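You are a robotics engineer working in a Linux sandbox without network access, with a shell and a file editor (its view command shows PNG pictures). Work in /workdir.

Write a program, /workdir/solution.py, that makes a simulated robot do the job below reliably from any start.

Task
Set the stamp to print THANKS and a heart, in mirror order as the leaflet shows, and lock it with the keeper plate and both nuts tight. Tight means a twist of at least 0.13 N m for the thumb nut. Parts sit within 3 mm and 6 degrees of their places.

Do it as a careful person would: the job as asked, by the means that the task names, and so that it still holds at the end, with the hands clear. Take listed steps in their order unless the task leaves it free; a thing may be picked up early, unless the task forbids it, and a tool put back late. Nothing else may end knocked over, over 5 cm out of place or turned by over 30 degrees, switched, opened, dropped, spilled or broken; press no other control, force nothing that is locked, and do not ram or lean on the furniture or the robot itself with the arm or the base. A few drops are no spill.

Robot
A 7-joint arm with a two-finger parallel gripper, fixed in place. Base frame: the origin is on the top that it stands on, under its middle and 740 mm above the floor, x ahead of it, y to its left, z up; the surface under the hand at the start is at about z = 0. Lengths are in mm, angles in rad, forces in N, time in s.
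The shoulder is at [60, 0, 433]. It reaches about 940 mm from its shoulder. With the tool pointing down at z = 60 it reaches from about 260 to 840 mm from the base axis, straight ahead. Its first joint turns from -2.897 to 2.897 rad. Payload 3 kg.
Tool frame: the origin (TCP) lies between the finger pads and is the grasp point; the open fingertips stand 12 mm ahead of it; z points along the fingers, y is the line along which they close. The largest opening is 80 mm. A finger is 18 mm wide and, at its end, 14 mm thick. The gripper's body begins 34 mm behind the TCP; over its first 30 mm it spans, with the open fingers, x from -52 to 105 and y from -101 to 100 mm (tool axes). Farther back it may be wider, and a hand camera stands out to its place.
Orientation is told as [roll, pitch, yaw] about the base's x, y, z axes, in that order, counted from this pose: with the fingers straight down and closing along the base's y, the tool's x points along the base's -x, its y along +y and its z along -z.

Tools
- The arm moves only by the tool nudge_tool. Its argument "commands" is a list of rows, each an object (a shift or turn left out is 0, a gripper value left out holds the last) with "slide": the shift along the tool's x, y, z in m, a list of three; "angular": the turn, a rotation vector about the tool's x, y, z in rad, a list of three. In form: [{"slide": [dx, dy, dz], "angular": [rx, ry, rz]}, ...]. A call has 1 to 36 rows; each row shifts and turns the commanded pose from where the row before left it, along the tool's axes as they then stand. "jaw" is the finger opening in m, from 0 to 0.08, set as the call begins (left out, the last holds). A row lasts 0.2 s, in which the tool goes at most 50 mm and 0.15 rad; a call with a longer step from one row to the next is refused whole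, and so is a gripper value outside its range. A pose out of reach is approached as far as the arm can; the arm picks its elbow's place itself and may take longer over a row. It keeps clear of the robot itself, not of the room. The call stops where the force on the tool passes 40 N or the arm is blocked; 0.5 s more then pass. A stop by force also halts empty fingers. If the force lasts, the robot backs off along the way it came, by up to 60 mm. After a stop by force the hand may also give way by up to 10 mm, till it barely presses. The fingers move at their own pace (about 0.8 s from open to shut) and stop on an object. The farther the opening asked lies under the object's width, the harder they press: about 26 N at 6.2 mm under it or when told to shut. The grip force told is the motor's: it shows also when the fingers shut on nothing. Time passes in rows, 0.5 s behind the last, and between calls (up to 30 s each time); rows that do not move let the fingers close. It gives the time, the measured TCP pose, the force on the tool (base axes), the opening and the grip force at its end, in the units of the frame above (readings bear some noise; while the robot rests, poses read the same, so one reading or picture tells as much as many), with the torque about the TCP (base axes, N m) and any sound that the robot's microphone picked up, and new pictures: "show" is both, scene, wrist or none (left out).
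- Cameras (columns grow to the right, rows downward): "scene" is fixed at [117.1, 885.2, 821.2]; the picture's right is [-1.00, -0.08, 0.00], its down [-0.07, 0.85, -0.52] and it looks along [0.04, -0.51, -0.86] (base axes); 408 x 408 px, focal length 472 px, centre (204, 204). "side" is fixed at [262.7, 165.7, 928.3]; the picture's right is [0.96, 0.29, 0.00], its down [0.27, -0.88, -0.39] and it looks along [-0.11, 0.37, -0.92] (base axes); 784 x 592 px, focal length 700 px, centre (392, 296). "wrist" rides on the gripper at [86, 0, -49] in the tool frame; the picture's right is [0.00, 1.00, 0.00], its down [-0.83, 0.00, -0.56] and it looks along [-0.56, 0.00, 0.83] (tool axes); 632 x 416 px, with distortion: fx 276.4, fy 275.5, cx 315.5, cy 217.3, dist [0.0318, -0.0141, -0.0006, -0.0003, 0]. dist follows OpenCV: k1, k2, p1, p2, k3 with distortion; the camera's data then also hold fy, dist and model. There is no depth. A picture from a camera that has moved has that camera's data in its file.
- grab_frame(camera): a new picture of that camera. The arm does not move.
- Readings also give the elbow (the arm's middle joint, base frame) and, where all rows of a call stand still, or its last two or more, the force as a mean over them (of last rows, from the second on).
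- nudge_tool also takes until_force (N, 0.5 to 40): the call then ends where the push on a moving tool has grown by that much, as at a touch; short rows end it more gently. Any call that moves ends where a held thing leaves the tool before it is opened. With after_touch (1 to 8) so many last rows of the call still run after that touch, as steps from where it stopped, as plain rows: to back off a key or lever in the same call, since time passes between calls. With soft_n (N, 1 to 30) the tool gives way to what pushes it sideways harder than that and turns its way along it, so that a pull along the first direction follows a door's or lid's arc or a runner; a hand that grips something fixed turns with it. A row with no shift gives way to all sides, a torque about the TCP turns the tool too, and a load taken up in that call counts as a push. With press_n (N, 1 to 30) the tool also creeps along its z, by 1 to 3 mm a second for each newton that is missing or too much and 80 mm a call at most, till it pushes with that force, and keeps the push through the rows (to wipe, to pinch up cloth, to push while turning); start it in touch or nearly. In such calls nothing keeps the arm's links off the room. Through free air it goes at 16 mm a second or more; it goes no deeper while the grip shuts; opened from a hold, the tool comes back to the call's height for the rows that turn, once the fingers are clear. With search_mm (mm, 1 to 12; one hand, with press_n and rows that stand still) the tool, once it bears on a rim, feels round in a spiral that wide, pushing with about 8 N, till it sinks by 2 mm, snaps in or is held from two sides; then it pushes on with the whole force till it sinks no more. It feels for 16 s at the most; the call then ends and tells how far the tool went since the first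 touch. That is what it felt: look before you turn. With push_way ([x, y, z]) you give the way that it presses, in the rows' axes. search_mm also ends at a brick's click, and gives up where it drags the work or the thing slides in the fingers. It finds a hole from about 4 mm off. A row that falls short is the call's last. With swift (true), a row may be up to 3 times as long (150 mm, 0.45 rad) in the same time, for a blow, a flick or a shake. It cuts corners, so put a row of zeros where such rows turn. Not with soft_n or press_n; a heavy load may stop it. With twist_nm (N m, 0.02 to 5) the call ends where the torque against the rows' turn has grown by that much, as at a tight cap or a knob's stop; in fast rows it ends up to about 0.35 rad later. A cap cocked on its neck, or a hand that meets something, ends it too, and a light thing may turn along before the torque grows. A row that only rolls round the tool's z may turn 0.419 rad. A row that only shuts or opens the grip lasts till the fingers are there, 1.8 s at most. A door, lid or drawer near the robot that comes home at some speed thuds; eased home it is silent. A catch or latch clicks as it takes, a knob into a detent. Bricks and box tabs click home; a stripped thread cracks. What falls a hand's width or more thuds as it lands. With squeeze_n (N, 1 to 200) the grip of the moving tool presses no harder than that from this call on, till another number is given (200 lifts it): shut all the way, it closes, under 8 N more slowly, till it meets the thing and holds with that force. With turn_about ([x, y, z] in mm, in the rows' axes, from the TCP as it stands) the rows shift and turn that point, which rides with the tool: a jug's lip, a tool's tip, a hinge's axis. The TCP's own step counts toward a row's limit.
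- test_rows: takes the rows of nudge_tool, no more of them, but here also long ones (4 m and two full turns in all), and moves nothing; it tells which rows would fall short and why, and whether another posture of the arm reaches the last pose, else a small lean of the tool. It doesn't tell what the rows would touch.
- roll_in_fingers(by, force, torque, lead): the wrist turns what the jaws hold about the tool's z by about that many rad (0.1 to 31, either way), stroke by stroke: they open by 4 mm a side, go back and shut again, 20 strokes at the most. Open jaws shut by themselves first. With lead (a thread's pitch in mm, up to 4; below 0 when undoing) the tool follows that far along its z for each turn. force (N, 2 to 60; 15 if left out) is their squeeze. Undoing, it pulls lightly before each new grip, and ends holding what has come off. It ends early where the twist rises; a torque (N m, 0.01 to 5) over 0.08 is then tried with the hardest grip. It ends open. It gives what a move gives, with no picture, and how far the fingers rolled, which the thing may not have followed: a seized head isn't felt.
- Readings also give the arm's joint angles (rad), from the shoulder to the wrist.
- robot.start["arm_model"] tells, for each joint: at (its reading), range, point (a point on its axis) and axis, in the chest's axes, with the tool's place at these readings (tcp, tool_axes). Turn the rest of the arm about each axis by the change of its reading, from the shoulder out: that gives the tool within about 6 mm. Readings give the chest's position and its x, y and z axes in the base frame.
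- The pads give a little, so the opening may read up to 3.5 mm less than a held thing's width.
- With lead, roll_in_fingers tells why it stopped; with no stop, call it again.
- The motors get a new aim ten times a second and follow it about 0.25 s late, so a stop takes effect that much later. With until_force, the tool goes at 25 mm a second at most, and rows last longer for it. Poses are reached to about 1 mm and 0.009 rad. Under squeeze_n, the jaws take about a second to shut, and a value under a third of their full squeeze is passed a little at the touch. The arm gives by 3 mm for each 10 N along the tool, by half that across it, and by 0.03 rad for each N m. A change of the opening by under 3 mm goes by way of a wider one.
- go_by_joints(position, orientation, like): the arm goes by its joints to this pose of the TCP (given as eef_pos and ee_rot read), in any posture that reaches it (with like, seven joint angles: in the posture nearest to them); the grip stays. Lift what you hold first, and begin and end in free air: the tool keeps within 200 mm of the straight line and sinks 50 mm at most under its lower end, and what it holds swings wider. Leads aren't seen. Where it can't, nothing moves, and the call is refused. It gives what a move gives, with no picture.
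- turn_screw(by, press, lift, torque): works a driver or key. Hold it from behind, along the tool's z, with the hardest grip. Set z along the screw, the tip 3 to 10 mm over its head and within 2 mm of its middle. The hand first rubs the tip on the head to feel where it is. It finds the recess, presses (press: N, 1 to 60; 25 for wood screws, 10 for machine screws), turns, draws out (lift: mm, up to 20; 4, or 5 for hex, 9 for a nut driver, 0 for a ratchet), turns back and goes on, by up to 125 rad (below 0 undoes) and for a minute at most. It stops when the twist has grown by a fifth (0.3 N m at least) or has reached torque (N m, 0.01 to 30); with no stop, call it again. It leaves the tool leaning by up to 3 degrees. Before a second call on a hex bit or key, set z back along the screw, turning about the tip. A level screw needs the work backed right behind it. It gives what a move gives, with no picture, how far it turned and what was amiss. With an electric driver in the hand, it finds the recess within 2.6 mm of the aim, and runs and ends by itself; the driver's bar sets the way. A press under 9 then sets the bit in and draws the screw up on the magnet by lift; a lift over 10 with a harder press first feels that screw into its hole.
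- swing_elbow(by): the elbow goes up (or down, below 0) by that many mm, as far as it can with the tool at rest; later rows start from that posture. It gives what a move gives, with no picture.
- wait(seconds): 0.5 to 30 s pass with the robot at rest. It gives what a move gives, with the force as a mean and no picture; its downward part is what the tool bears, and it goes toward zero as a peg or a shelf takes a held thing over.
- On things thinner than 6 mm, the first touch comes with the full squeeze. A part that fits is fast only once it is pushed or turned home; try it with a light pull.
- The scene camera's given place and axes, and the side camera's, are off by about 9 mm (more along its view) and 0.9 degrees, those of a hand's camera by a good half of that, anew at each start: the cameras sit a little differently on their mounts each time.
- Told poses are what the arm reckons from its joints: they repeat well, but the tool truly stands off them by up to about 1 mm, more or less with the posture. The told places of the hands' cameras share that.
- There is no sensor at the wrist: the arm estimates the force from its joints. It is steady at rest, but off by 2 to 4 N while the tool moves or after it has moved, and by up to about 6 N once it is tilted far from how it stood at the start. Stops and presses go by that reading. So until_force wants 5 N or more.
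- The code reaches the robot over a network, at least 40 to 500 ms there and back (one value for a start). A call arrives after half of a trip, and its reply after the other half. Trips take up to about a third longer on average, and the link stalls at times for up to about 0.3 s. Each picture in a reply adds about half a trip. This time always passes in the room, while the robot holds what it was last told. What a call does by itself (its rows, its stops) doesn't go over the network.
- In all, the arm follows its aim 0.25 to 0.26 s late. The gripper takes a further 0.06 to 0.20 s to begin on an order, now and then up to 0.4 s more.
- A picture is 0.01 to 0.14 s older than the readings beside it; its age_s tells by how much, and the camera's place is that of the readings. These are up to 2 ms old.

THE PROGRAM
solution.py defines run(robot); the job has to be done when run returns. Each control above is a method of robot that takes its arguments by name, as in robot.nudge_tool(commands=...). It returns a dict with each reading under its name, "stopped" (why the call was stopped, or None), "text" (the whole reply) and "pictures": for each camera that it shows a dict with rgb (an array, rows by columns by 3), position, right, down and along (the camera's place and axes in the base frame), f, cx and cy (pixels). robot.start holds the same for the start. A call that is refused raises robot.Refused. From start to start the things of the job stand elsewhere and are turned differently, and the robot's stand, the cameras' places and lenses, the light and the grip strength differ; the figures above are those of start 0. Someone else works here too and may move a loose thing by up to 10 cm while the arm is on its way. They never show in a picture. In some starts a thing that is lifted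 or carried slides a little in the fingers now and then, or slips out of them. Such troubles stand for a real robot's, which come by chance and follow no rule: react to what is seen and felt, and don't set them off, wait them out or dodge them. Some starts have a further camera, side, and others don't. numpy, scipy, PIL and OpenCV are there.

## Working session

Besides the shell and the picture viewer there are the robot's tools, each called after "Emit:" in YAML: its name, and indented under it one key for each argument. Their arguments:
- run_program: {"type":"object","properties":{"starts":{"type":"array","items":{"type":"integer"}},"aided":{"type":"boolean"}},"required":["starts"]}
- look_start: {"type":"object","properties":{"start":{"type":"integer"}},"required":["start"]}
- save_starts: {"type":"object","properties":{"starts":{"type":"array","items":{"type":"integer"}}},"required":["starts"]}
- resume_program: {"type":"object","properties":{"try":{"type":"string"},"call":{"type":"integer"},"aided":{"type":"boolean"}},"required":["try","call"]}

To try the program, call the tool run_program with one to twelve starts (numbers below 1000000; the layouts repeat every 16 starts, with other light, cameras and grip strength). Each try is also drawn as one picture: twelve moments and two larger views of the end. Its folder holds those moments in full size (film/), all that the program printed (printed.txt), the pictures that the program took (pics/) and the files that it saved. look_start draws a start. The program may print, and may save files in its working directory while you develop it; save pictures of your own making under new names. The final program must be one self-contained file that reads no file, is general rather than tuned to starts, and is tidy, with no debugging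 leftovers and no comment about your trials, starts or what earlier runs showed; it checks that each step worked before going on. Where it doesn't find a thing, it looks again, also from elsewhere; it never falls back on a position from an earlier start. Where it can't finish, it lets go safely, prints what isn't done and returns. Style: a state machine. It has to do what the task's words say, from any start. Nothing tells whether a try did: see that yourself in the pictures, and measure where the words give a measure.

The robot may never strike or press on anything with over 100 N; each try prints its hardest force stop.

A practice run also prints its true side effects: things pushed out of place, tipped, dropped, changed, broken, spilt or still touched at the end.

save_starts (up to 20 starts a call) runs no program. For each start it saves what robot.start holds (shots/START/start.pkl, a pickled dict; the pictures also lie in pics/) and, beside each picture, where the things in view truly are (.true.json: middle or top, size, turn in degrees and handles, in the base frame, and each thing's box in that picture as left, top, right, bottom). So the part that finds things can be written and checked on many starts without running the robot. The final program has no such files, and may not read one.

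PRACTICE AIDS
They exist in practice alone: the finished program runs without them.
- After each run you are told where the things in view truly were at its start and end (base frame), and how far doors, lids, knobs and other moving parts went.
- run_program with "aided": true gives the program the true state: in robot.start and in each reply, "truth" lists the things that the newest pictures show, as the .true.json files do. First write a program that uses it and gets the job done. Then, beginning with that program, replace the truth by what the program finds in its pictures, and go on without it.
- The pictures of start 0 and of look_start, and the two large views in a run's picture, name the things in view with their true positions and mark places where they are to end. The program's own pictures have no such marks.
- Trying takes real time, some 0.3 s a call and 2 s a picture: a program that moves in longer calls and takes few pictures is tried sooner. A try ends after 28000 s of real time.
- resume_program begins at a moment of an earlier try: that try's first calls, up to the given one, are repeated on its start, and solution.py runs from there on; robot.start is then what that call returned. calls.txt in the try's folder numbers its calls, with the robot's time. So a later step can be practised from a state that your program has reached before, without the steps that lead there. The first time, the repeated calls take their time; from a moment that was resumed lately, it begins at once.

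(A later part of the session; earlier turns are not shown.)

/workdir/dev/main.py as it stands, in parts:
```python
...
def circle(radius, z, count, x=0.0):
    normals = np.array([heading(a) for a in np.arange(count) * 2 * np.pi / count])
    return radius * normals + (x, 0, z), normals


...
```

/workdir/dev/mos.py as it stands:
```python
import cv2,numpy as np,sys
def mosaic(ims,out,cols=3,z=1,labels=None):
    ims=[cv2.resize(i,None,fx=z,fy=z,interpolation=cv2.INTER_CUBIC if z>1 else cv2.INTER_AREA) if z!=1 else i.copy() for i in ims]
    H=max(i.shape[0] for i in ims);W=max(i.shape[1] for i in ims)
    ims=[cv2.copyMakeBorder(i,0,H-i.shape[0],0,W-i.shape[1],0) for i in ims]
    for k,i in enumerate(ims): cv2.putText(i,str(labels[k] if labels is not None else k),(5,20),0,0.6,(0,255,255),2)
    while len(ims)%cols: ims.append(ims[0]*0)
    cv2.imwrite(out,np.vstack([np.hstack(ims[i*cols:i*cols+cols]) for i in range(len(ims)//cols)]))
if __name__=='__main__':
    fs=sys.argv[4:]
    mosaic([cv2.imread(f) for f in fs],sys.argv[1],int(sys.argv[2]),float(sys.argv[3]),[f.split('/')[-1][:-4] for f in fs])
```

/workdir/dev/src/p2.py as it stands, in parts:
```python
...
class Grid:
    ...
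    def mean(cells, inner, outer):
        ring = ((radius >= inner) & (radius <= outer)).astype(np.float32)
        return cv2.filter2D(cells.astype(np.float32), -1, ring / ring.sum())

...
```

```bash
cd /workdir; cat dev/src/p4.py | sed -n 780,1050p; cat dev/hook.py
```

```text
        points = grid.points(self.room.table)[(room > 30).ravel()][::7]
        radius = norm((points - SHOULDER)[:, :2], axis=1)
        spare = distance(points + 5 * Z, self.obstacles())
        cost = 0.6 * norm(points - self.frame.place, axis=1) + 0.6 * norm(points - self.arm.stance[:3], axis=1) \
            - 3 * np.minimum(spare, 80) - np.minimum(distance(points + 60 * Z, self.room.solids), 150)
        usable = (radius > 360) & (radius < 680) & (spare > 42)
        return points[usable][np.argsort(cost[usable])]

    def aside_stances(self):
        """Stances that set the held part on bare table, as upright as the hand can tilt it, and
        such that it can be gripped for its place from there."""
        pitch, tilt = righting(self.held)
        grid, room = self.bare
        front = self.front(self.arm.opening + 18, 8)
        points = np.vstack([front, HAND])
        for point, turn in itertools.product(self.free_places()[:400:8], (0, 0.6, -0.6, 1.3, -1.3, 2.2, -2.2)):
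            yaw = self.arm.stance[5] + turn + azimuth(point) - azimuth(self.arm.stance)
            stance = np.r_[point, 0, pitch, yaw]
            heights = apply(pose_of(stance), points)[:, 2] - self.room.table
            stance = raised(stance, max(-heights[:len(front)].min(), 4.5 - heights[len(front):].min()))
            low = apply(pose_of(stance), points)
            if grid.read(room, low[low[:, 2] < self.room.table + 26]).min() < 6 \
                    or self.room.slack(stance, front) < 0 or self.clearance(stance, points) < 6:
                continue
            stood = Thing(self.part.name, stood_up(pose_of(stance) @ self.held, self.room.table))
            held, self.held = self.held, None
            handy = tilt > 0.75 or any(self.grip_options(stood, only_direct=True))
            self.held = held
            if handy:
                yield stance

    def put_aside(self):
        """Sets the held part down on a free spot, to grip it anew."""
        stance, way = self.first_way(itertools.islice(self.aside_stances(), 12),
                                     lambda stance: (raised(stance, 45), [stance, backed(stance, 70)]))
        if way is None:
            raise Setback('no free spot')
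        dbg('   aside', stance, np.degrees(righting(self.held)[1]))
        self.follow([*way, raised(stance, 14)])
        spare = apply(pose_of(stance), HAND)[:, 2].min() - self.room.table - 3
        self.arm.feel((0, 0, -14 - min(spare, 8)), 5)
        self.release(self.arm.opening + 18)
        self.lose(self.part.middle)
        view = self.draw_back(55, look=True)
        if self.part is not self.plate:
            self.note(view)
        self.spot = (self.last_seen, 180) if tilt_of(self.part.pose) > 0.7 else None
        return State.CHOOSE if self.spot is None else State.EXAMINE

    # -- states: building ---------------------------------------------------------------------

    def lower(self, lookout, entry, depth):
        """Measures the load and the frame from an offset to the load's place, goes to the entry
        offset and lowers it to a touch. Returns its height over its place, or None if it did not
        get down to a depth and has to be tried again."""
        name = self.part.name

        def shifted(stance, offset):
            return stance + np.r_[self.frame.pose[:3, :3] @ offset, 0, 0, 0]

        def stance_at(offset):
            pose = self.frame.pose @ self.place_of(name) @ upright(*offset, turn)
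            return stance_of(pose @ inv(self.held), stance[5])

        stances = self.stances_at_place(name, self.held)[:4]
        stance, way = self.first_way(stances, lambda s: (shifted(s, lookout), [raised(s, lookout[2]), s]))
        if way is None:
            self.out_of_reach += stances
            raise Setback('no way for the hand to the frame')
        turn = np.pi / 6 * round(yaw_of(inv(self.frame.pose) @ pose_of(stance) @ self.held) * 6 / np.pi)
        view = self.follow(way, look=True)
        self.check_load(view)
        if not self.refit_frame(view):
            self.locate_frame()
            return None
        entry = np.add(entry, (*AIMS[self.attempts], 0))
        self.follow([stance_at((*entry[:2], max(lookout[2] - 8, entry[2])))])
        self.arm.settle(stance_at(entry))
        self.arm.feel((0, 0, -entry[2] - 6), 6)
        off = twist_of(inv(self.frame.pose @ self.place_of(name)) @ self.arm.pose @ self.held)
        dbg('   down', off * (1, 1, 1, 57, 57, 57), self.arm.reply['ft_force'], self.arm.reply['stopped'] is not None)
        if off[2] < depth:
            return off[2]
        self.arm.move([stance_at(entry)], SLOW)
        self.attempts += 1
        if self.attempts == len(AIMS):
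            raise Setback('the part does not go down into its place')
        return None

    def set_block(self):
        """Lowers the block into the pocket beside the row, slides it up and checks the row."""
        name, index = self.part.name, GLYPHS.index(self.part.name)
        gap, clear = (0, 28) if name == GLYPHS[-1] else (ENTRY_GAP, 9)
        if gap and index:
            gap += max(self.place_of(GLYPHS[index - 1])[0, 3] - self.built[GLYPHS[index - 1]][0, 3], 0)
        if self.lower((-gap, 0, 38), (-gap, 0, clear), 3.7) is None:
            return State.SET_BLOCK
        if gap:
            snug = self.frame.pose @ self.place_of(name) @ rigid(SNUG * X)
            home = (snug - self.arm.pose @ self.held)[:2, 3] + self.arm.stance[:2]
            self.arm.move([np.r_[home, self.arm.stance[2] + 0.7, self.arm.aim[3:]]], SLOW)
            self.arm.settle(np.r_[home, self.arm.aim[2:]])
        self.release(33)
        self.built[name] = self.place_of(name)
        return self.begin_step() if self.check_work(self.draw_back(60, look=True)) else State.CHOOSE

    def set_plate(self):
        """Lowers the plate over the blocks and the studs, and checks that it lies flat."""
        if self.lower((0, -60, 38), (0, 0, 22), 3) is None:
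            return State.SET_PLATE
        self.release(56)
        self.lose(self.plate.place)
        return self.begin_step() if self.plate_is_set(self.draw_back(90, look=True)) else State.SEARCH

    def set_nut(self):
        """Sets the nut on its stud. One that slides down without meeting the thread is turned over."""
        height = self.lower((0, 0, 22), (0, 0, 7), 1.9)
        if height is None:
            return State.SET_NUT
        if height < -3.5:
            self.held = self.held @ NUT_OVER
            raise Setback('the nut does not take the thread this way up')
        self.release(NUT_OPENING)
        self.built[self.stud] = self.place_of('nut')
        return State.RUN_DOWN

    def at_nut(self, yaw, lower=0.0):
        height = max(self.built[self.stud][2, 3] - lower, NUT_SEAT)
        return np.r_[apply(self.frame.pose, (self.stud, 0, height + NUT_HOLD)), 0, 0, yaw]

    def swing(self):
        """The lowest and the highest yaw between which the hand turns freely round the nut."""
        yaws = azimuth(self.at_nut(0)) + np.arange(2.8, -1.45, -0.1)
        stances, skeleton = [self.at_nut(yaw) for yaw in yaws], self.arm.skeleton
        path = skeleton.foresee(self.arm.joints, between(self.arm.stance, stances[0], 22, 0.08) + stances)
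        spares, gaps = skeleton.leeway(path[-len(yaws):], self.room)
        slacks = np.min([[self.room.slack(s, self.front()) for s in stances], 300 * (spares - 0.2), gaps + 3], 0)
        for floor in (0, LEAST_SLACK / 2):
            free = slacks > floor
            runs = np.split(np.arange(len(yaws)), np.nonzero(np.diff(free))[0] + 1)
            widest = max(runs, key=lambda run: free[run].sum())
            if free[widest].sum() >= 15:
                return yaws[widest[-1]], yaws[widest[0]]
        self.unwind()
        raise Setback('no room to turn the nut')

    def open_round_nut(self, yaw):
        """Brings the open fingers round the nut on its stud, and measures how far down it is."""
        if norm(self.arm.stance[:3] - self.at_nut(yaw)[:3]) > 14:
            if not self.refit_frame(self.go(raised(self.at_nut(yaw), 30), look=True, jaw=NUT_OPENING / 1000)):
                self.locate_frame()
                raise Setback('the frame has moved')
            self.arm.settle(raised(self.at_nut(yaw), 14))
            if self.arm.feel((0, 0, -14), 7):
                raise Setback('the fingers met something on the way down')
        self.arm.settle(self.at_nut(self.arm.aim[5]), 1.2)
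        view = self.arm.move([np.r_[self.arm.aim[:5], yaw]], look=True, turn=0.4)
        if not self.refit_frame(view):
            self.locate_frame()
            raise Setback('the frame has moved')
        nut = Thing('nut', self.frame.pose @ self.built[self.stud])
        seen = fit([view], nut, (0.3, 0.3, 3, 0.01, 0.01, 0.01), reach=5)
        dbg('   nut', apply(inv(self.frame.pose), seen.pose[:3, 3]), seen.support)
        if seen.support < 0.6:
            self.lose(nut.place)
            del self.built[self.stud]
            raise Setback('the nut is not on the stud')
        self.built[self.stud] = rigid((self.stud, 0, seen.pose[2, 3] - self.frame.place[2]))
        self.arm.settle(self.at_nut(yaw))

    def run_down(self):
        """Spins the nut down its stud by one stroke, in a grip that slips once it is seated."""
        low, high = self.swing()
        self.open_round_nut(high)
        travel = THREAD_PITCH * (high - low) / (2 * np.pi)
        self.arm.jaws(0, squeeze_n=LIGHT_GRIP)
        self.arm.move([self.arm.aim + self.at_nut(low, travel + 0.3) - self.at_nut(high)], turn=0.3)
        self.arm.jaws(NUT_OPENING)
        self.heights.append(self.built[self.stud][2, 3] - NUT_SEAT)
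        stalled = len(self.heights) > 2 and self.heights[-3] - self.heights[-1] < 0.7 * travel
        self.effort += 8 * stalled
        return State.TIGHTEN if self.heights[-1] < (2 if stalled else travel - 0.15) else State.RUN_DOWN

    def twist_on(self, look=False):
        """Turns the hand a little clockwise and returns the twist that it then bears."""
        self.arm.nudge([self.arm.aim - (0, 0, 0, 0, 0, 0.1)], show='wrist' if look else 'none')
        return self.arm.reply['wrist_torque'][2]

    def tighten(self):
        """Twists the nut until the fingers slip round it. Each time its knurl bites, it wedges them
        apart; the twist is greatest there, so there it is measured and there the fingers let go."""
        low, high = self.swing()
        self.open_round_nut(high)
        idle = np.mean([self.twist_on() for _ in range(10)])
        self.open_round_nut(high)
        self.arm.jaws(0, squeeze_n=TWIST_GRIP)
        frame_yaw, widths, biting = yaw_of(self.frame.pose), [self.arm.opening], False
        for count in range(int((high - low) / 0.1)):
            twist = self.twist_on(look=count % 4 == 3) - idle
            if count % 4 == 3:
                self.refit_frame(View(self.camera, self.arm.reply))
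            widths.append(self.arm.opening)
            biting = widths[-1] > widths[-2] + 0.2 and widths[-2] < min(widths[-5:]) + 0.2 and count > 1
            self.bites += [twist] * biting
            enough = len(self.bites) >= 3 and np.mean(self.bites) > TIGHT + 0.03
            if abs(wrap(yaw_of(self.frame.pose) - frame_yaw)) > 0.06 \
                    or (biting and (enough or self.arm.aim[5] < low + 0.95)):
                break
        self.arm.jaws(NUT_OPENING)
        dbg('   twist', idle, np.array(self.bites), np.array(widths), self.arm.reply['grip_force'])
        self.effort += 4
        if not biting or len(self.bites) < 3:
            return State.TIGHTEN if self.bites else State.RUN_DOWN
        if np.mean(self.bites) < TIGHT and len(self.bites) < 12:
            return State.TIGHTEN
        self.twists[self.stud] = np.mean(self.bites)
        self.draw_back(50)
        return self.begin_step()

    def inspect(self):
        """Takes the hand away and looks the finished stamp over."""
        wrong = self.verify(self.locate_frame())
        for key in wrong:
            print(f'Not done: {name_of(key)} does not seem to be in its place.')
        for key, twist in self.twists.items():
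            print(f'Twist on {name_of(key)}: about {twist:.2f} N m' + ' - it may not be tight' * int(twist < TIGHT))
        if not wrong:
            print('The stamp is set and locked.')
        return State.END

    # -- states: when things go wrong ---------------------------------------------------------

    def recover(self):
        """Finds out whether the part is still in the fingers, and gets the hand clear."""
        if self.bare is None:
            return State.SURVEY
        among_things = self.arm.stance[2] < self.room.table + 55
        if self.held is not None:
            self.lose((self.arm.pose @ self.held)[:3, 3])
            self.arm.jaws(0)
            if self.arm.opening < 4 or (among_things and 'left the tool' in self.trouble):
                dbg('   DROPPED', self.arm.pose @ self.held[:, 3])
                self.held, self.spot = None, (self.last_seen, 245)
        if self.held is None and among_things and self.arm.opening > 2:
            self.arm.jaws(self.arm.opening + 10)
        self.lift()
        if 'out of reach' in self.trouble:
            self.unwind()
        if self.held is not None:
            return State.PUT_ASIDE
        return State.CHOOSE if self.spot is None else State.EXAMINE

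    def give_up(self):
        """Sets down what the hand holds, takes it away and says what is not done."""
        print('Not done:', ', '.join(map(name_of, self.steps_left())) or 'the last check')
        for _ in range(8):
            if self.held is None or self.arm.feel((0, 0, -60), 5):
                break
        self.arm.jaws(self.arm.opening + 10)
        self.draw_back(60)
        return State.END


def name_of(key):
    return {STUD_X: 'the first nut', -STUD_X: 'the second nut', 'plate': 'the plate'}.get(key, f'the {key} block')


def run(robot):
    Job(robot).run()


# ---- development hook ----
import pickle as _pickle, time as _time, traceback as _tb, os as _os, json as _json, io as _io
class _Logged:
    def __init__(s, robot):
        s._r = robot; s.Refused = robot.Refused; s.start = robot.start; s.log = []; s.base = 0; s._add('start', {}, robot.start)
    def _add(s, name, kw, reply):
        r = dict(reply)
        if r.get('pictures'):
            r['pictures'] = {c: {**p, 'rgb': cv2.imencode('.png', p['rgb'])[1]} for c, p in r['pictures'].items() if c == 'wrist'}
        s.log.append((name, kw, r))
    def __getattr__(s, name):
        f = getattr(s._r, name)
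        def call(**kw):
            try: reply = f(**kw)
            except s.Refused as e:
                s.log.append((name, kw, str(e))); raise
            s._add(name, kw, reply); return reply
        return call
_LOG = _JOB = None
_SNAPS = []
def _plain(x):
    if isinstance(x, (Thing, Grip)): return {'__c': type(x).__name__, 'id': id(x), 'd': _plain(vars(x))}
    if isinstance(x, Grid): return {'__c': 'Grid', 'id': id(x), 'd': dict(vars(x))}
    if isinstance(x, dict): return {k: _plain(v) for k, v in x.items()}
    if isinstance(x, (list, tuple)): return type(x)(_plain(v) for v in x)
    if isinstance(x, np.ndarray): return x.copy() if x.size < 1000 else x
    if isinstance(x, set): return set(x)
    return x
def _revive(x, seen):
    if isinstance(x, dict) and '__c' in x:
        if x['id'] not in seen:
            o = seen[x['id']] = object.__new__(globals()[x['__c']]); o.__dict__.update(_revive(x['d'], seen))
        return seen[x['id']]
    if isinstance(x, dict) and type(x) is dict: return {k: _revive(v, seen) for k, v in x.items()}
    if isinstance(x, (list, tuple)): return type(x)(_revive(v, seen) for v in x)
    return x
def _snapshot(job, state):
    return dict(call=_LOG.base + len(_LOG.log) - 1, state=state, aim=job.arm.aim.copy(), skeleton=vars(job.arm.skeleton), camera=_plain(vars(job.camera)), room=_plain(vars(job.room)),
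                job=_plain({k: v for k, v in vars(job).items() if k not in ('robot', 'arm', 'room', 'camera', 'pairs')}))
def _restore(job, snap):
    seen = {}
    vars(job.camera).update(snap['camera']); vars(job.room).update(_revive(snap['room'], seen)); vars(job).update(_revive(snap['job'], seen))
    vars(job.arm.skeleton).update(snap.get('skeleton', {}))
    if snap['aim'] is not None: job.arm.aim = snap['aim']
def dbg(*a):
    if _LOG is None: print(*[np.round(x, 2) if isinstance(x, (np.ndarray, float, np.floating)) else x for x in a]); return
    if a[0] == 'STATE': _SNAPS.append(_snapshot(_JOB, a[1]))
    with open('dbg.txt', 'a') as f:
        print(f'[{_LOG.base + len(_LOG.log)-1}]', *[np.round(x, 2) if isinstance(x, (np.ndarray, float, np.floating)) else x for x in a], file=f)
RESUME = None
#RESUME#
def run(robot):
    global _LOG, _JOB
    np.set_printoptions(precision=2, suppress=True, linewidth=200)
    _LOG = _Logged(robot)
    try:
        if RESUME is None:
            _JOB = Job(_LOG); _JOB.run()
        else:
            import base64, zlib
            snap = _pickle.loads(zlib.decompress(base64.b64decode(RESUME)))
            _LOG.base = snap['call']
            Camera.__init__ = Skeleton.__init__ = lambda s, reading: None
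            _JOB = Job(_LOG); _restore(_JOB, snap)
            vars(_JOB.camera)['maps'] = cv2.initUndistortRectifyMap(_JOB.camera.lens, np.array([0.0318, -0.0141, -0.0006, -0.0003, 0]), None, _JOB.camera.lens, _JOB.camera.size, cv2.CV_32FC1)
            if 'experiment' in globals(): experiment(_JOB)
            else: _JOB.run(State[snap['state']])
    except Exception: dbg(_tb.format_exc()); raise
    finally:
        _pickle.dump(_LOG.log, open('log.pkl', 'wb')); _pickle.dump(_SNAPS, open('snaps.pkl', 'wb'))
```

Emit:
run_program:
  starts: [16,22,17,18]

```text
start 16: the program ran to its end; ended at 766 s after 432 calls; force stops 0; side effects: none; picture: runs/028_start16/film.png
truly, at the start (base frame, mm): stamp frame middle [55.0, 495.0, 14.0], turned 43.0 degrees; letter t block middle [-93.0, 341.0, 13.0], turned 156.0 degrees; letter h block middle [274.0, 478.0, 13.0], turned 168.0 degrees; letter a block middle [-121.0, 439.0, 13.0], turned 164.0 degrees; letter n block middle [357.0, 388.0, 13.0], turned -107.0 degrees; letter k block middle [-59.0, 397.0, 13.0], turned -144.0 degrees; letter s block middle [190.0, 709.0, 13.0], turned 139.0 degrees; heart block middle [-78.0, 479.0, 13.0], turned -110.0 degrees; keeper plate middle [77.0, 392.0, 15.0], turned 44.0 degrees; thumb nut middle [-31.0, 513.0, 6.0], turned -39.0 degrees; thumb nut middle [329.0, 608.0, 6.0], turned -148.0 degrees; plate rest middle [77.0, 392.0, 6.0], turned 44.0 degrees; leaflet middle [-104.0, 669.0, 133.0], turned 42.0 degrees
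truly, at the end (base frame, mm): stamp frame middle [56.0, 494.0, 14.0], turned 43.0 degrees; letter t block middle [95.0, 532.0, 21.0], turned 43.0 degrees; letter h block middle [82.0, 520.0, 21.0], turned 43.0 degrees; letter a block middle [69.0, 507.0, 21.0], turned 43.0 degrees; letter n block middle [56.0, 495.0, 21.0], turned -137.0 degrees; letter k block middle [43.0, 482.0, 21.0], turned 43.0 degrees; letter s block middle [30.0, 470.0, 21.0], turned 43.0 degrees; heart block middle [16.0, 458.0, 21.0], turned 43.0 degrees; keeper plate middle [55.0, 494.0, 16.0], turned 43.0 degrees; thumb nut middle [128.0, 563.0, 24.0], turned -84.0 degrees; thumb nut middle [-17.0, 426.0, 24.0], turned -164.0 degrees; plate rest middle [77.0, 392.0, 6.0], turned 44.0 degrees; leaflet middle [-104.0, 669.0, 133.0], turned 42.0 degrees; low diamond tile middle [-183.0, 240.0, 7.0], turned 38.0 degrees; tall diamond tile middle [-240.0, 296.0, 11.0], turned 50.0 degrees
Twist on the first nut: about 0.35 N m
Twist on the second nut: about 0.24 N m
The stamp is set and locked.

start 22: the program ran to its end; ended at 715 s after 460 calls; force stops 0; side effects: none; picture: runs/028_start22/film.png
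truly, at the start (base frame, mm): stamp frame middle [57.0, 458.0, 14.0], turned 45.0 degrees; letter t block middle [-158.0, 398.0, 13.0], turned 99.0 degrees; letter h block middle [222.0, 343.0, 13.0], turned 30.0 degrees; letter a block middle [-44.0, 515.0, 13.0], turned 155.0 degrees; letter n block middle [330.0, 586.0, 13.0], turned 2.0 degrees; letter k block middle [-80.0, 335.0, 13.0], turned 58.0 degrees; letter s block middle [120.0, 626.0, 13.0], turned -179.0 degrees; heart block middle [-110.0, 475.0, 13.0], turned 102.0 degrees; keeper plate middle [131.0, 420.0, 15.0], turned 45.0 degrees; thumb nut middle [7.0, 541.0, 6.0], turned -58.0 degrees; thumb nut middle [199.0, 587.0, 6.0], turned 75.0 degrees; plate rest middle [131.0, 420.0, 6.0], turned 45.0 degrees
truly, at the end (base frame, mm): stamp frame middle [59.0, 456.0, 14.0], turned 44.0 degrees; letter t block middle [98.0, 494.0, 21.0], turned 44.0 degrees; letter h block middle [85.0, 482.0, 21.0], turned 44.0 degrees; letter a block middle [72.0, 469.0, 21.0], turned 44.0 degrees; letter n block middle [59.0, 456.0, 21.0], turned 44.0 degrees; letter k block middle [46.0, 444.0, 21.0], turned 44.0 degrees; letter s block middle [33.0, 432.0, 21.0], turned -136.0 degrees; heart block middle [19.0, 418.0, 21.0], turned 44.0 degrees; keeper plate middle [59.0, 456.0, 16.0], turned 44.0 degrees; thumb nut middle [130.0, 526.0, 24.0], turned -69.0 degrees; thumb nut middle [-13.0, 386.0, 24.0], turned 66.0 degrees; plate rest middle [132.0, 420.0, 6.0], turned 45.0 degrees; leaflet middle [-122.0, 684.0, 133.0], turned 46.0 degrees; low diamond tile middle [-183.0, 240.0, 7.0], turned 38.0 degrees; tall diamond tile middle [-240.0, 296.0, 11.0], turned 50.0 degrees; low diamond tile middle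 [-254.0, 169.0, 7.0], turned 41.0 degrees
Twist on the first nut: about 0.25 N m
Twist on the second nut: about 0.22 N m
The stamp is set and locked.

start 17: the program ran to its end; ended at 981 s after 633 calls; force stops 0; side effects: none; picture: runs/028_start17/film.png
truly, at the start (base frame, mm): stamp frame middle [347.0, 314.0, 14.0], turned -1.0 degrees; letter t block middle [55.0, 478.0, 13.0], turned -177.0 degrees; letter h block middle [306.0, 102.0, 13.0], turned -112.0 degrees; letter a block middle [163.0, 390.0, 13.0], turned 40.0 degrees; letter n block middle [443.0, 67.0, 13.0], turned 151.0 degrees; letter k block middle [338.0, 386.0, 13.0], turned -47.0 degrees; letter s block middle [579.0, 265.0, 13.0], turned -158.0 degrees; heart block middle [256.0, 396.0, 13.0], turned 113.0 degrees; keeper plate middle [343.0, 217.0, 15.0], turned 3.0 degrees; thumb nut middle [146.0, 297.0, 6.0], turned 129.0 degrees; thumb nut middle [503.0, 344.0, 6.0], turned 102.0 degrees; leaflet middle [364.0, 546.0, 133.0], turned 2.0 degrees; tall diamond tile middle [-10.0, 379.0, 11.0], turned 5.0 degrees; plate rest middle [343.0, 217.0, 6.0], turned 3.0 degrees; low diamond tile middle [-10.0, 299.0, 7.0], turned -7.0 degrees; tall diamond tile middle [-10.0, 219.0, 11.0], turned 2.0 degrees
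truly, at the end (base frame, mm): stamp frame middle [348.0, 313.0, 14.0], turned -1.0 degrees; letter t block middle [403.0, 312.0, 21.0], turned -1.0 degrees; letter h block middle [385.0, 312.0, 21.0], turned 179.0 degrees; letter a block middle [367.0, 313.0, 21.0], turned -1.0 degrees; letter n block middle [349.0, 313.0, 21.0], turned -1.0 degrees; letter k block middle [331.0, 313.0, 21.0], turned -1.0 degrees; letter s block middle [313.0, 314.0, 21.0], turned 179.0 degrees; heart block middle [294.0, 314.0, 21.0], turned -1.0 degrees; keeper plate middle [349.0, 313.0, 16.0], turned -1.0 degrees; thumb nut middle [248.0, 314.0, 24.0], turned 40.0 degrees; thumb nut middle [448.0, 311.0, 24.0], turned 78.0 degrees; plate rest middle [343.0, 218.0, 6.0], turned 3.0 degrees; leaflet middle [364.0, 546.0, 133.0], turned 2.0 degrees; low diamond tile middle [-10.0, 299.0, 7.0], turned -7.0 degrees; tall diamond tile middle [-10.0, 379.0, 11.0], turned 5.0 degrees; tall diamond tile middle [-10.0, 219.0, 11.0], turned 2.0 degrees
Twist on the first nut: about 0.13 N m
Twist on the second nut: about 0.09 N m - it may not be tight
The stamp is set and locked.

start 18: the program ran to its end; ended at 851 s after 562 calls; force stops 0; side effects: none; picture: runs/028_start18/film.png
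truly, at the start (base frame, mm): stamp frame middle [158.0, 600.0, 14.0], turned -131.0 degrees; letter t block middle [241.0, 556.0, 13.0], turned -173.0 degrees; letter h block middle [310.0, 734.0, 13.0], turned -26.0 degrees; letter a block middle [41.0, 433.0, 13.0], turned -29.0 degrees; letter n block middle [459.0, 638.0, 13.0], turned 47.0 degrees; letter k block middle [-49.0, 389.0, 13.0], turned 9.0 degrees; letter s block middle [244.0, 802.0, 13.0], turned -143.0 degrees; heart block middle [-178.0, 432.0, 13.0], turned 4.0 degrees; keeper plate middle [297.0, 470.0, 15.0], turned 28.0 degrees; thumb nut middle [183.0, 314.0, 6.0], turned 31.0 degrees; thumb nut middle [294.0, 610.0, 6.0], turned 128.0 degrees; plate rest middle [297.0, 470.0, 6.0], turned 28.0 degrees
truly, at the end (base frame, mm): stamp frame middle [159.0, 599.0, 14.0], turned -131.0 degrees; letter t block middle [195.0, 641.0, 21.0], turned 49.0 degrees; letter h block middle [183.0, 628.0, 21.0], turned -131.0 degrees; letter a block middle [171.0, 614.0, 21.0], turned 49.0 degrees; letter n block middle [159.0, 600.0, 21.0], turned -131.0 degrees; letter k block middle [148.0, 587.0, 21.0], turned 49.0 degrees; letter s block middle [136.0, 573.0, 21.0], turned -131.0 degrees; heart block middle [123.0, 559.0, 21.0], turned 49.0 degrees; keeper plate middle [159.0, 599.0, 16.0], turned 49.0 degrees; thumb nut middle [93.0, 524.0, 24.0], turned 17.0 degrees; thumb nut middle [224.0, 675.0, 24.0], turned 95.0 degrees; leaflet middle [-24.0, 683.0, 133.0], turned 52.0 degrees; plate rest middle [298.0, 470.0, 6.0], turned 28.0 degrees; tall diamond tile middle [-134.0, 332.0, 11.0], turned 50.0 degrees; low diamond tile middle [-77.0, 275.0, 7.0], turned 38.0 degrees; tall diamond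 tile middle [-21.0, 218.0, 11.0], turned 47.0 degrees
SET_BLOCK (K): stopped in row 12: the held thing left the tool; the commanded pose is now the measured one
SET_BLOCK (K): stopped in row 10: the held thing left the tool; the commanded pose is now the measured one
SET_NUT (nut): stopped in row 7: the held thing left the tool; the commanded pose is now the measured one
Twist on the first nut: about 0.16 N m
Twist on the second nut: about 0.19 N m
The stamp is set and locked.
```

```bash
cd /workdir; grep -h -A0 "twist" runs/028_start17/dbg.txt | cut -c1-330; echo; grep -h "twist" runs/028_start18/dbg.txt | cut -c1-330; echo; grep -h "twist" runs/028_start16/dbg.txt | cut -c1-330; cat runs/028_start17/printed.txt | tail -5; ls runs/028_start17
```

```text
[359]    twist -0.01 [0.17 0.18 0.05] [20.5 20.4 20.4 20.8 21.  20.9 20.7 20.3 19.8 19.8 20.  20.5 20.9 21.  20.9 20.6 20.  19.8 20.  20.6 20.9 21.  20.9 20.6 20.  19.8 20.1 20.6 20.9 21.  20.9 20.5 20.1 19.8 20.1] 0.1
--
[525]    twist 0.05 [-0.06  0.12  0.02  0.05  0.18] [20.3 19.8 19.7 19.8 20.1 20.6 20.9 21.  20.8 20.5 19.9 19.8 20.2 20.6 20.9 21.  20.8 20.5 19.9 19.8 20.2 20.7 20.9 21.  20.8 20.4 19.9 19.8 20.3 20.7 20.9 20.9 20.8 20.4 19.9 19.8 20.3] 0.1
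--
[582]    twist -0.08 [-0.06  0.12  0.02  0.05  0.18  0.02  0.26 -0.04] [21.  20.7 20.3 19.8 20.  20.5 20.8 21.  21.  20.7 20.2 19.8 20.  20.5 20.9 21.  20.9 20.7 20.2 19.8 20.1 20.5 20.9 21.  20.9 20.7 20.1 19.8 20.1 20.6 20.9 21.  20.9 20.6 20.1 19.8 20.1] 0.0
--
[630]    twist -0.07 [-0.06  0.12  0.02  0.05  0.18  0.02  0.26 -0.04  0.02  0.03  0.34  0.16] [21.  20.8 20.4 19.9 19.8 20.3 20.8 21.  21.  20.8 20.4 19.8 19.9 20.4 20.8 21.  21.  20.8 20.4 19.8 19.9 20.4 20.8 21.  21.  20.8 20.4 19.8 19.9 20.5] 0.0

[425]    twist -0.08 [0.1  0.24 0.12 0.18] [20.8 20.6 19.9 19.8 19.8 19.8 20.2 20.7 21.  21.1 21.  20.6 20.1 19.8 20.1 20.7 21.  21.1 21.  20.6 19.8 19.5 19.9 20.6 20.8 20.8 20.7 20.2 19.6 19.5 19.9] 0.1
[559]    twist -0.1 [0.02 0.25 0.32] [21.  20.7 20.1 19.8 19.8 19.8 20.4 20.8 21.  21.1 20.8 20.4 19.8 19.8 20.4 20.8 21.1 21.1 20.8 20.2 19.8 19.9 20.6] 0.0

[303]    twist -0.1 [0.32 0.31 0.43] [20.8 20.5 20.1 19.8 19.8 19.8 19.8 19.8 20.5 20.8 21.1 20.8 20.5 20.1 19.8 19.8 20.5 20.8 21.1 20.8 20.5 20.1 19.8 20.1] 0.0
[429]    twist -0.07 [0.17 0.36 0.18] [20.8 20.8 21.1 20.8 20.5 19.8 19.8 19.8 19.8 20.5 20.8 21.1 20.8 20.5 20.1 19.8 19.8 20.5 20.8 21.1 20.8 20.5 20.1 19.8 20.1] 0.0
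Twist on the first nut: about 0.13 N m
Twist on the second nut: about 0.09 N m - it may not be tight
The stamp is set and locked.
calls.txt
dbg.txt
film
film.png
log.pkl
pics
printed.txt
snaps.pkl
solution.py
```

```bash
cd /workdir; cat dev/src/p3.py
```

```text
# ---------------------------------------------------------------------------------------------
# Moving the arm
# ---------------------------------------------------------------------------------------------

SHOULDER = np.array([60.0, 0.0, 433.0])
WRIST_REACH = (240.0, 711.0)           # from the shoulder
YAW_RANGE = (-1.9, 3.45)               # of the tool, counted from its azimuth
TRAVEL_LEVEL = 46.0                    # above all that lies on the table
NO_WALL_WITHIN = 520.0                 # of the shoulder
BRISK, CARRYING, SLOW = 45.0, 24.0, 10.0           # mm for each row
STILL = {'slide': [0, 0, 0]}
PLAIN_POSTURE = np.array([0, 0.1, 0, 2.2, 0, 0.84, 0])
PLAY = np.array([1.2] * 3 + [0.012] * 3)           # between the pose aimed at and the one reached

HAND = np.vstack([box_points(corners, 26) for corners in (
    box((-28, 28), (-102, 102), (-105, -34)), box((-53, 0), (-30, 30), (-105, -34)),
    box((30, 110), (-24, 24), (-95, -38)))])
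LINK_RADII = np.array([48, 48, 55, 55, 45, 48, 60, 65, 65])
ROBOT_BODY = [solid(np.eye(4), box((-210, 146), (-150, 215), (70, 100))),
              solid(np.eye(4), slab(32, 32, 70, 900, -155, 172))]


class Setback(Exception):
    """A step did not work out; the job recovers and tries again."""


def azimuth(place):
    return np.arctan2(place[1] - SHOULDER[1], place[0] - SHOULDER[0])


def stance_of(pose, middle=None):
    """A tool pose as a stance, with the yaw near `middle`, or else where the last joint allows."""
    turn = pose[:3, :3] @ FINGERS_DOWN
    middle = azimuth(pose[:3, 3]) + np.mean(YAW_RANGE) if middle is None else middle
    return np.r_[pose[:3, 3], np.arctan2(turn[2, 1], turn[2, 2]), -np.arcsin(turn[2, 0]),
                 middle + wrap(yaw_of(turn) - middle)]


def raised(stance, by):
    return stance + (0, 0, by, 0, 0, 0)


def backed(stance, by):
    """The stance drawn back along the fingers."""
    return np.r_[stance[:3] - by * pose_of(stance)[:3, 2], stance[3:]]


def between(start, goal, step, turn):
    """Stances from after the start up to the goal, at most a step and a turn apart."""
    count = max(norm(goal[:3] - start[:3]) / step, norm(goal[3:] - start[3:]) / turn, 1e-6)
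    return list(np.linspace(start, goal, int(np.ceil(count)) + 1)[1:])


def spread(way, step, turn):
    return [stance for a, b in zip(way, way[1:]) for stance in between(a, b, step, turn)]


class Skeleton:
    """The arm's joints and links."""

    def __init__(self, reading):
        model = reading['arm_model']
        self.zero, self.ranges, self.axes = (np.array(model[key]) for key in ('at', 'range', 'axis'))
        self.points = np.array(model['point']) + reading['chest position']
        self.tool = rigid(np.array(model['tcp']) + reading['chest position'])
        self.tool[:3, :3] = np.transpose(model['tool_axes'])

    def chain(self, joints):
        """A point on each joint's axis, each axis, and the tool's pose."""
        moved, points, axes = np.eye(4), [], []
        for point, axis, angle in zip(self.points, self.axes, joints - self.zero):
            points.append(apply(moved, point))
            axes.append(moved[:3, :3] @ axis)
            turn = rigid(turn=angle * axis)
            turn[:3, 3] = point - turn[:3, :3] @ point
            moved = moved @ turn
        return np.array(points), np.array(axes), moved @ self.tool

    def balls(self, joints):
        """The middles of balls, of LINK_RADII, that cover the links."""
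        points, axes, _ = self.chain(joints)
        wrist, forearm, side = points[4], -axes[4], axes[5]
        return np.array([points[6] - 35 * axes[6], points[6] + 50 * axes[6], wrist, wrist + 75 * side,
                         wrist + 100 * forearm + 75 * side, wrist + 190 * forearm + 50 * side,
                         wrist + 280 * forearm, points[3] + 55 * axes[3], points[3] - 55 * axes[3]])

    def foresee(self, joints, stances):
        """The joint angles that follow stances by the least motion, as the arm does."""
        path = [joints]
        for goal in map(pose_of, stances):
            points, axes, tool = self.chain(path[-1])
            miss = np.r_[(goal - tool)[:3, 3] / 1000, cv2.Rodrigues(goal[:3, :3] @ tool[:3, :3].T)[0].ravel()]
            slopes = np.c_[np.cross(axes, tool[:3, 3] - points) / 1000, axes]
            path.append(path[-1] + slopes @ np.linalg.solve(slopes.T @ slopes + 1e-5 * np.eye(6), miss))

    def leeway(self, path, room):
        """Along a path of joint angles: how far the joints are from their ends, and the links from things."""
        spares = np.minimum(path - self.ranges[:, 0], self.ranges[:, 1] - path).min(1)
        return spares, np.array([room.gap(self.balls(joints), LINK_RADII) for joints in path])

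    def is_free(self, path, room, floor):
        """Whether, along a path of joint angles, the joints stay in range and the links come no
        nearer to things than `floor`, or than they are at its start."""
        spares, gaps = self.leeway(path, room)
        return spares.min() > min(0.05, spares[0] - 0.01) and gaps.min() > min(floor, gaps[0]) - 3


class Arm:
    """Turns stances into rows for the robot, and keeps its readings."""

    def __init__(self, robot):
        self.robot = robot
        self.camera, self.skeleton = Camera(robot.start), Skeleton(robot.start)
        self.read(robot.start)
        self.aim = self.stance

    def read(self, reply):
        self.reply, self.opening = reply, reply['grip_width']
        self.pose = pose_of(np.r_[reply['eef_pos'], reply['ee_rot']])
        self.joints = q = np.array(reply['joint angles'])
        self.stance = stance_of(self.pose, q[0] + q[2] * np.cos(q[1]) - q[4] * np.cos(q[5]) - q[6])

    def rows(self, stances):
        """The robot takes slides in tenths of a mm, so each row makes up for the last one's rounding."""
        pose, rows = pose_of(self.aim), []
        for stance in stances:
            step = twist_of(inv(pose) @ pose_of(stance))
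            slide, turn = step[:3].round(1), step[3:]
            rows.append({'slide': (slide / 1000).tolist(), 'angular': turn.tolist()})
            pose = pose @ rigid(slide, turn)
        return rows

    def nudge(self, stances, rests=0, **options):
        """One call of the robot. Returns None, or why it ended early."""
        self.read(self.robot.nudge_tool(commands=self.rows(stances) + [STILL] * rests, **options))
        stop = self.reply['stopped'] or next((key for key in self.reply if 'out of reach' in key), None)
        goal = self.stance if stop else stances[-1] if stances else self.aim
        self.aim = np.clip(goal, self.stance - PLAY, self.stance + PLAY)
        return stop

    def move(self, way, step=BRISK, look=False, turn=0.14, **options):
        """Goes through the stances of a way that should be free; returns a view if asked to."""
        stances = spread([self.aim, *way], step, turn)
        for calls_left in range((len(stances) - 1) // 34, -1, -1):
            some, stances = stances[:34], stances[34:]
            last = {'show': 'wrist'} if look and not calls_left else {}
            stop = self.nudge(some, rests=int(not calls_left), **options, **last)
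            if stop:
                raise Setback(stop)
        return View(self.camera, self.reply) if look else None

    def settle(self, goal, within=0.55):
        """Goes to a nearby stance and trims away what it stands off."""
        self.move([goal], SLOW)
        allowed = np.array([within] * 2 + [max(within, 0.7)] + [0.006] * 3)
        for _ in range(3):
            off = goal - self.stance
            if (np.abs(off) <= allowed).all():
                break
            self.move([self.aim + 0.7 * off * (np.abs(off) > allowed)], SLOW)

    def feel(self, shift, force):
        """Moves by a shift of up to 90 mm, but stops at a touch. Returns whether it touched."""
        stop = self.nudge(between(self.aim, self.aim + np.r_[shift, 0, 0, 0], 2.5, 1)[:36], until_force=force)
        if stop and 'force' not in stop:
            raise Setback(stop)
        return bool(stop)

    def jaws(self, opening, **options):
        self.nudge([], rests=1, jaw=min(opening, 80) / 1000, **options)

    def look(self):
        self.nudge([], rests=1, show='wrist')
        return View(self.camera, self.reply)

    def can_follow(self, way, room, floor):
        """Whether the whole arm gets along a way."""
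        path = self.skeleton.foresee(self.joints, spread([self.stance, *way], 22, 0.08))
        if not self.skeleton.is_free(path, room, floor):
            return False
        try:
            verdict = self.robot.test_rows(commands=self.rows(spread([self.aim, *way], 150, 0.6)[:36]))
        except self.robot.Refused:
            return False
        return not any('fall short' in key for key in verdict)

    def unwind(self, room, front):
        """Takes the arm by its joints, in short hops, toward its plain posture high over the
        table. Returns false if it is about there already, or if there is no room for that."""
        if norm(self.joints[3:6] - PLAIN_POSTURE[3:6]) < 0.6:
            return False
        bearing, floor = azimuth(self.stance), min(room.slack(self.stance, front), 0) - 3
        for aside, turn in itertools.product((0, 0.3, -0.3, 0.6, -0.6), (0, 0.8, -0.8)):
            last_joint = np.clip(bearing - self.stance[5], -2.6, 1.1) + turn
            path = np.linspace(self.joints, PLAIN_POSTURE + (bearing + aside, 0, 0, 0, 0, 0, last_joint), 41)
            stances = [stance_of(self.skeleton.chain(joints)[2]) for joints in path]
            if self.skeleton.is_free(path, room, 0) and all(
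                    room.slack(s, front) > floor and room.lifted(s, front)[2] < s[2] + 8 for s in stances):
                return sum(map(self.hop, stances[8::8], path[8::8])) > 0
        return False

    def hop(self, stance, joints):
        """Goes by the joints to a stance, if the robot finds a way there."""
        try:
            self.read(self.robot.go_by_joints(position=stance[:3].tolist(), orientation=wrap(stance[3:]).tolist(),
                                              like=joints.tolist()))
        except self.robot.Refused:
            return False
        self.aim = self.stance
        if self.reply['stopped']:
            raise Setback(self.reply['stopped'])
        return True


class Room:
    """What the arm has to keep clear of."""

    def __init__(self):
        self.leaflets = []             # (pose, left end, right end)
        self.margin = 28.0             # kept from the leaflets
        self.table = 0.0               # its height
        self.outline = None            # a solid over the table as far as it was seen

    @property
    def solids(self):
        return [leaflet_solid(*leaflet) for leaflet in self.leaflets]

    @property
    def screens(self):
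        """The leaflets and the robot, a little enlarged: nothing is looked for behind these."""
        return grown(self.solids + ROBOT_BODY, 6)

    def gap(self, middles, radii):
        """How far balls are clear of the leaflets and of the table's far edges. A wall may or may
        not stand at such an edge, so reaching over it counts for less."""
        radii, middles = np.broadcast_to(radii, middles.shape[:-1]).ravel(), middles.reshape(-1, 3)
        gaps = distance(middles, self.solids) - radii - self.margin
        if self.outline is not None:
            near = NO_WALL_WITHIN - norm((middles - SHOULDER)[:, :2], axis=1)
            gaps = np.minimum(gaps, np.maximum(-distance(middles, [self.outline]) - radii, near) / 6)
        return gaps.min()

    def slack(self, stance, front):
        """By how much a stance is clear of the room, the robot and the ends of its reach.
        `front` holds points of the fingers and their load, in the tool frame."""
        pose = pose_of(stance)
        place, axis = pose[:3, 3], pose[:3, 2]
        neck = place - 207 * axis
        inward = SHOULDER - neck - axis * (axis @ (SHOULDER - neck))
        wrist = neck + 88 * inward / norm(inward)
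        hand = apply(pose, np.vstack([HAND, front]))
        links = np.array([place - 135 * axis, neck, wrist])
        reach, turn = norm(wrist - SHOULDER), stance[5] - azimuth(place)
        rigid_limits = min(distance(hand, ROBOT_BODY).min() - 4,
                           (distance(links, ROBOT_BODY) - (45, 45, 55)).min(),
                           hand[:len(HAND), 2].min() - self.table - 4, hand[:, 2].min() - self.table + 0.5,
                           reach - WRIST_REACH[0], WRIST_REACH[1] - reach,
                           300 * min(turn - YAW_RANGE[0], YAW_RANGE[1] - turn))
        return min(self.gap(hand, 0), self.gap(links, (48, 55, 70)), 10 * rigid_limits)

    def lifted(self, stance, front):
        """The stance, raised if need be until hand and load pass over what lies on the table."""
        lowest = apply(pose_of(stance), np.vstack([HAND, front]))[:, 2].min()
        return raised(stance, max(self.table + TRAVEL_LEVEL - lowest, 0))

    def ways(self, start, goal, front):
        """Ways from the start to the goal that are free, the plainer ones first. Only near its
        ends may a way be as tight as they are."""
        first, last = self.lifted(start, front), self.lifted(goal, front)
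        ends = [(end[:2], min(self.slack(end, front), 0)) for end in (start, goal, first, last)]

        def is_free(stance):
            floor = min(0, *(slack * (1 - norm(stance[:2] - end) / 120) for end, slack in ends))
            return self.slack(stance, front) > floor - 1.5 and self.lifted(stance, front)[2] < stance[2] + 6

        def drawn_in(stance, radius):
            return np.r_[SHOULDER[:2] + radius * heading(azimuth(stance))[:2], stance[2], 0, 0, stance[5]]

        def turned(stance, like):
            return np.r_[stance[:3], like[3:]]

        for level in (0, 120, 200, 310, 360):
            a, b = (raised(stance, max(level - stance[2], 0)) for stance in (first, last))
            middles = [[], [turned(b, a)], [turned(a, b)]]
            for radius in (460, 380, 560):
                half = drawn_in((a + b) / 2, radius)
                middles += [[half], [drawn_in(a, radius), drawn_in(b, radius)], [turned(half, a), turned(half, b)]]
            for middle in middles:
                middle = [self.lifted(stance, front) for stance in middle]
                slanting, square = [first, *middle, last], [first, a, *middle, b, last]
                for way in [square, slanting][:1 + bool(level and middle)]:
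                    steps = spread(way, 20, 0.15)
                    if all(map(is_free, steps[::4] + steps)):
                        yield [s for s, before in zip([*way, goal], [start, *way]) if (s != before).any()] or [goal]
```

```bash
cd /workdir; cat dev/lib.py | head -60; cat > /tmp/tw.py <<'EOF'
import sys,glob,pickle,numpy as np
np.set_printoptions(precision=2,suppress=True,linewidth=220)
for d in sorted(glob.glob('/workdir/runs/02[78]_start*')):
    log=pickle.load(open(d+'/log.pkl','rb'))
    seg=[];cur=None
    for i,(n,kw,r) in enumerate(log):
        if isinstance(r,str) or n!='nudge_tool': continue
        c=kw['commands']
        if len(c)==1 and 'angular' in c[0] and abs(c[0]['angular'][2]-0.1)<0.01:
            seg.append((r['grip_width'],r['grip_force'],r['wrist_torque'][2],r['ee_rot'][2]))
    a=np.array(seg)
    if not len(a): continue
    idle=a[a[:,0]>25]; g=a[a[:,0]<25]
    dw=np.r_[0,np.diff(g[:,0])]
    up=dw>0.2; dn=dw<-0.2
    print(d[-11:],'n',len(idle),len(g),'F %.1f'%np.median(g[:,1]),'w',g[:,0].min(),g[:,0].max(),'idle %.3f'%idle[:,2].mean(),'all %.3f'%(g[:,2].mean()-idle[:,2].mean()),'up %.3f'%(g[up,2].mean()-idle[:,2].mean()),'dn %.3f'%(g[dn,2].mean()-idle[:,2].mean()),'sd idle %.3f'%idle[:,2].std())
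EOF
python /tmp/tw.py
```

```text
import sys,pickle,json,time,glob,numpy as np,cv2
sys.path.insert(0,'/workdir/dev')
from mos import mosaic
src=''.join(open(f).read() for f in sorted(glob.glob('/workdir/dev/src/p?.py')))+open('/workdir/dev/hook.py').read()
open('/workdir/dev/main.py','w').write(src)
import main
from main import *
np.set_printoptions(precision=2,suppress=True,linewidth=170)
def truth(s,extra=()):
    T={}
    for c in ['scene','wrist','side']:
        for t in json.load(open(f'/workdir/shots/{s%16}/pics/000_{c}.true.json'))['things']: T[(t['name'],tuple(t['centre']))]=t
    for r in extra:
        for t in r.get('truth',[]): T[(t['name'],tuple(t['centre']))]=t
    return list(T.values())
SHORT={'stamp frame':'frame','keeper plate':'plate','thumb nut':'nut','heart block':'heart',**{f'letter {c.lower()} block':c for c in 'THANKS'}}
def bgr(view,z=1):
    im=np.clip(view.rgb[...,::-1],0,255).astype(np.uint8)
    return cv2.resize(im,None,fx=z,fy=z,interpolation=cv2.INTER_CUBIC) if z!=1 else im.copy()
def dots(im,uv,z=1,col=(0,0,255),r=1):
    for u in uv:
        if np.abs(u).max()<5000: cv2.circle(im,tuple(((u+.5)*z-.5).round().astype(int).tolist()),r,col,-1)
def overlay(im,view,thing,z=1,solids=(),col=(0,0,255),r=1):
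    sh,pose=thing.shape,thing.pose
    eye=apply(inv(pose),view.eye); p,a,f,s=sh.edges.transpose(1,0,2); e=eye-p; e/=norm(e,axis=1)[:,None]
    k=((f*e).sum(1)>.01)&((s*e).sum(1)>.01)&~hidden(p,eye,[solid(np.eye(4),c) for c in sh.opaque],-.3)
    P=apply(pose,p[k]); dots(im,view.project(P[view.sees(P,solids)]),z,col,r)
def decode(r):
    if isinstance(r,str) or not r.get('pictures'): return r
    return {**r,'pictures':{c:{**p,'rgb':cv2.imdecode(p['rgb'],1)} for c,p in r['pictures'].items()}}
class Run:
    """A logged run: reply(i), view(i), job(i) = the job as of the last state change at or before call i."""
    def __init__(s,tag):
        s.dir=glob.glob(f'/workdir/runs/{tag}*')[0]; s.log=pickle.load(open(s.dir+'/log.pkl','rb'))
        s.snaps=pickle.load(open(s.dir+'/snaps.pkl','rb')); s.base=s.snaps[0]['call'] if s.snaps else 0
    def reply(s,i): return decode(s.log[i-s.base][2])
    def shots(s): return [i+s.base for i,l in enumerate(s.log) if not isinstance(l[2],str) and l[2].get('pictures')]
    def job(s,i):
        snap=[x for x in s.snaps if x['call']<=i][-1]
        class R: start=s.reply(s.shots()[0]); Refused=ZeroDivisionError
        if 'arm_model' not in R.start: R.start={**R.start,**{k:pickle.load(open('/workdir/shots/0/start.pkl','rb'))[k] for k in('arm_model','chest position')}}
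        j=Job(R); main._restore(j,snap)
        o=j.room.outline
        if o is not None and o.ndim==3: j.room.outline=np.insert(ConvexHull(o[:,0]).equations,2,0,axis=1)
        if 'eef_pos' in s.reply(i): j.arm.read(s.reply(i))
        return j
    def view(s,i,job=None): return View((job or s.job(i)).camera,s.reply(i))
027_start16 n 20 49 F 30.0 w 19.8 21.1 idle -0.056 all 0.132 up 0.216 dn 0.026 sd idle 0.091
027_start19 n 30 102 F 26.0 w 19.6 21.0 idle -0.048 all 0.116 up 0.225 dn -0.019 sd idle 0.057
027_start23 n 20 51 F 26.1 w 19.7 21.1 idle 0.106 all 0.074 up 0.174 dn -0.046 sd idle 0.107
027_start24 n 20 47 F 28.1 w 19.7 21.0 idle 0.073 all 0.155 up 0.216 dn 0.013 sd idle 0.095
027_start25 n 20 40 F 26.0 w 19.4 21.1 idle -0.036 all 0.067 up 0.177 dn -0.061 sd idle 0.081
027_start29 n 20 50 F 27.4 w 19.8 21.1 idle -0.029 all 0.035 up 0.112 dn -0.060 sd idle 0.057
027_start31 n 20 42 F 30.0 w 19.4 20.9 idle -0.028 all 0.179 up 0.297 dn 0.006 sd idle 0.079
028_start16 n 20 47 F 30.0 w 19.8 21.1 idle -0.087 all 0.144 up 0.220 dn 0.046 sd idle 0.071
028_start17 n 40 135 F 26.6 w 19.7 21.0 idle -0.029 all -0.003 up 0.081 dn -0.160 sd idle 0.110
028_start18 n 20 52 F 24.0 w 19.5 21.1 idle -0.087 all 0.077 up 0.166 dn -0.043 sd idle 0.093
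028_start22 n 20 43 F 21.1 w 19.7 21.2 idle 0.092 all 0.066 up 0.186 dn -0.031 sd idle 0.060
```

```bash
cd /workdir; cat > /tmp/tw2.py <<'EOF'
import sys,glob,pickle,numpy as np,cv2
tags=sys.argv[1:]
H=230
im=np.full((H*len(tags),1500,3),255,np.uint8)
for k,t in enumerate(tags):
    d=glob.glob('/workdir/runs/'+t)[0]
    log=pickle.load(open(d+'/log.pkl','rb'))
    seg=[]
    for i,(n,kw,r) in enumerate(log):
        if isinstance(r,str) or n!='nudge_tool': continue
        c=kw['commands']
        if len(c)==1 and 'angular' in c[0] and abs(c[0]['angular'][2]-0.1)<0.01:
            seg.append((r['grip_width'],r['grip_force'],r['wrist_torque'][2],r['joint angles'][6],*r['ft_force']))
    a=np.array(seg); y0=H*k+H//2+20
    for v in (-.2,-.1,0,.1,.2,.3): cv2.line(im,(0,int(y0-300*v)),(1500,int(y0-300*v)),(0,0,0) if v==0 else (220,220,220))
    cv2.putText(im,t,(5,H*k+15),0,.5,(0,0,0))
    for i in range(1,len(a)):
        x=8*i
        cv2.line(im,(x-8,int(y0-300*a[i-1,2])),(x,int(y0-300*a[i,2])),(0,0,255) if a[i,0]<25 else (0,160,0),2)
        if a[i,0]<25 and a[i-1,0]<25: cv2.line(im,(x-8,int(y0+90-25*(a[i-1,0]-19.5))),(x,int(y0+90-25*(a[i,0]-19.5))),(255,0,0),1)
        cv2.circle(im,(x,int(y0-20*a[i,3])),1,(100,100,100),-1)
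cv2.imwrite('/tmp/a.png',im)
EOF
python /tmp/tw2.py 028_start17 027_start19 027_start29 028_start22
```

```text
(no output)
```

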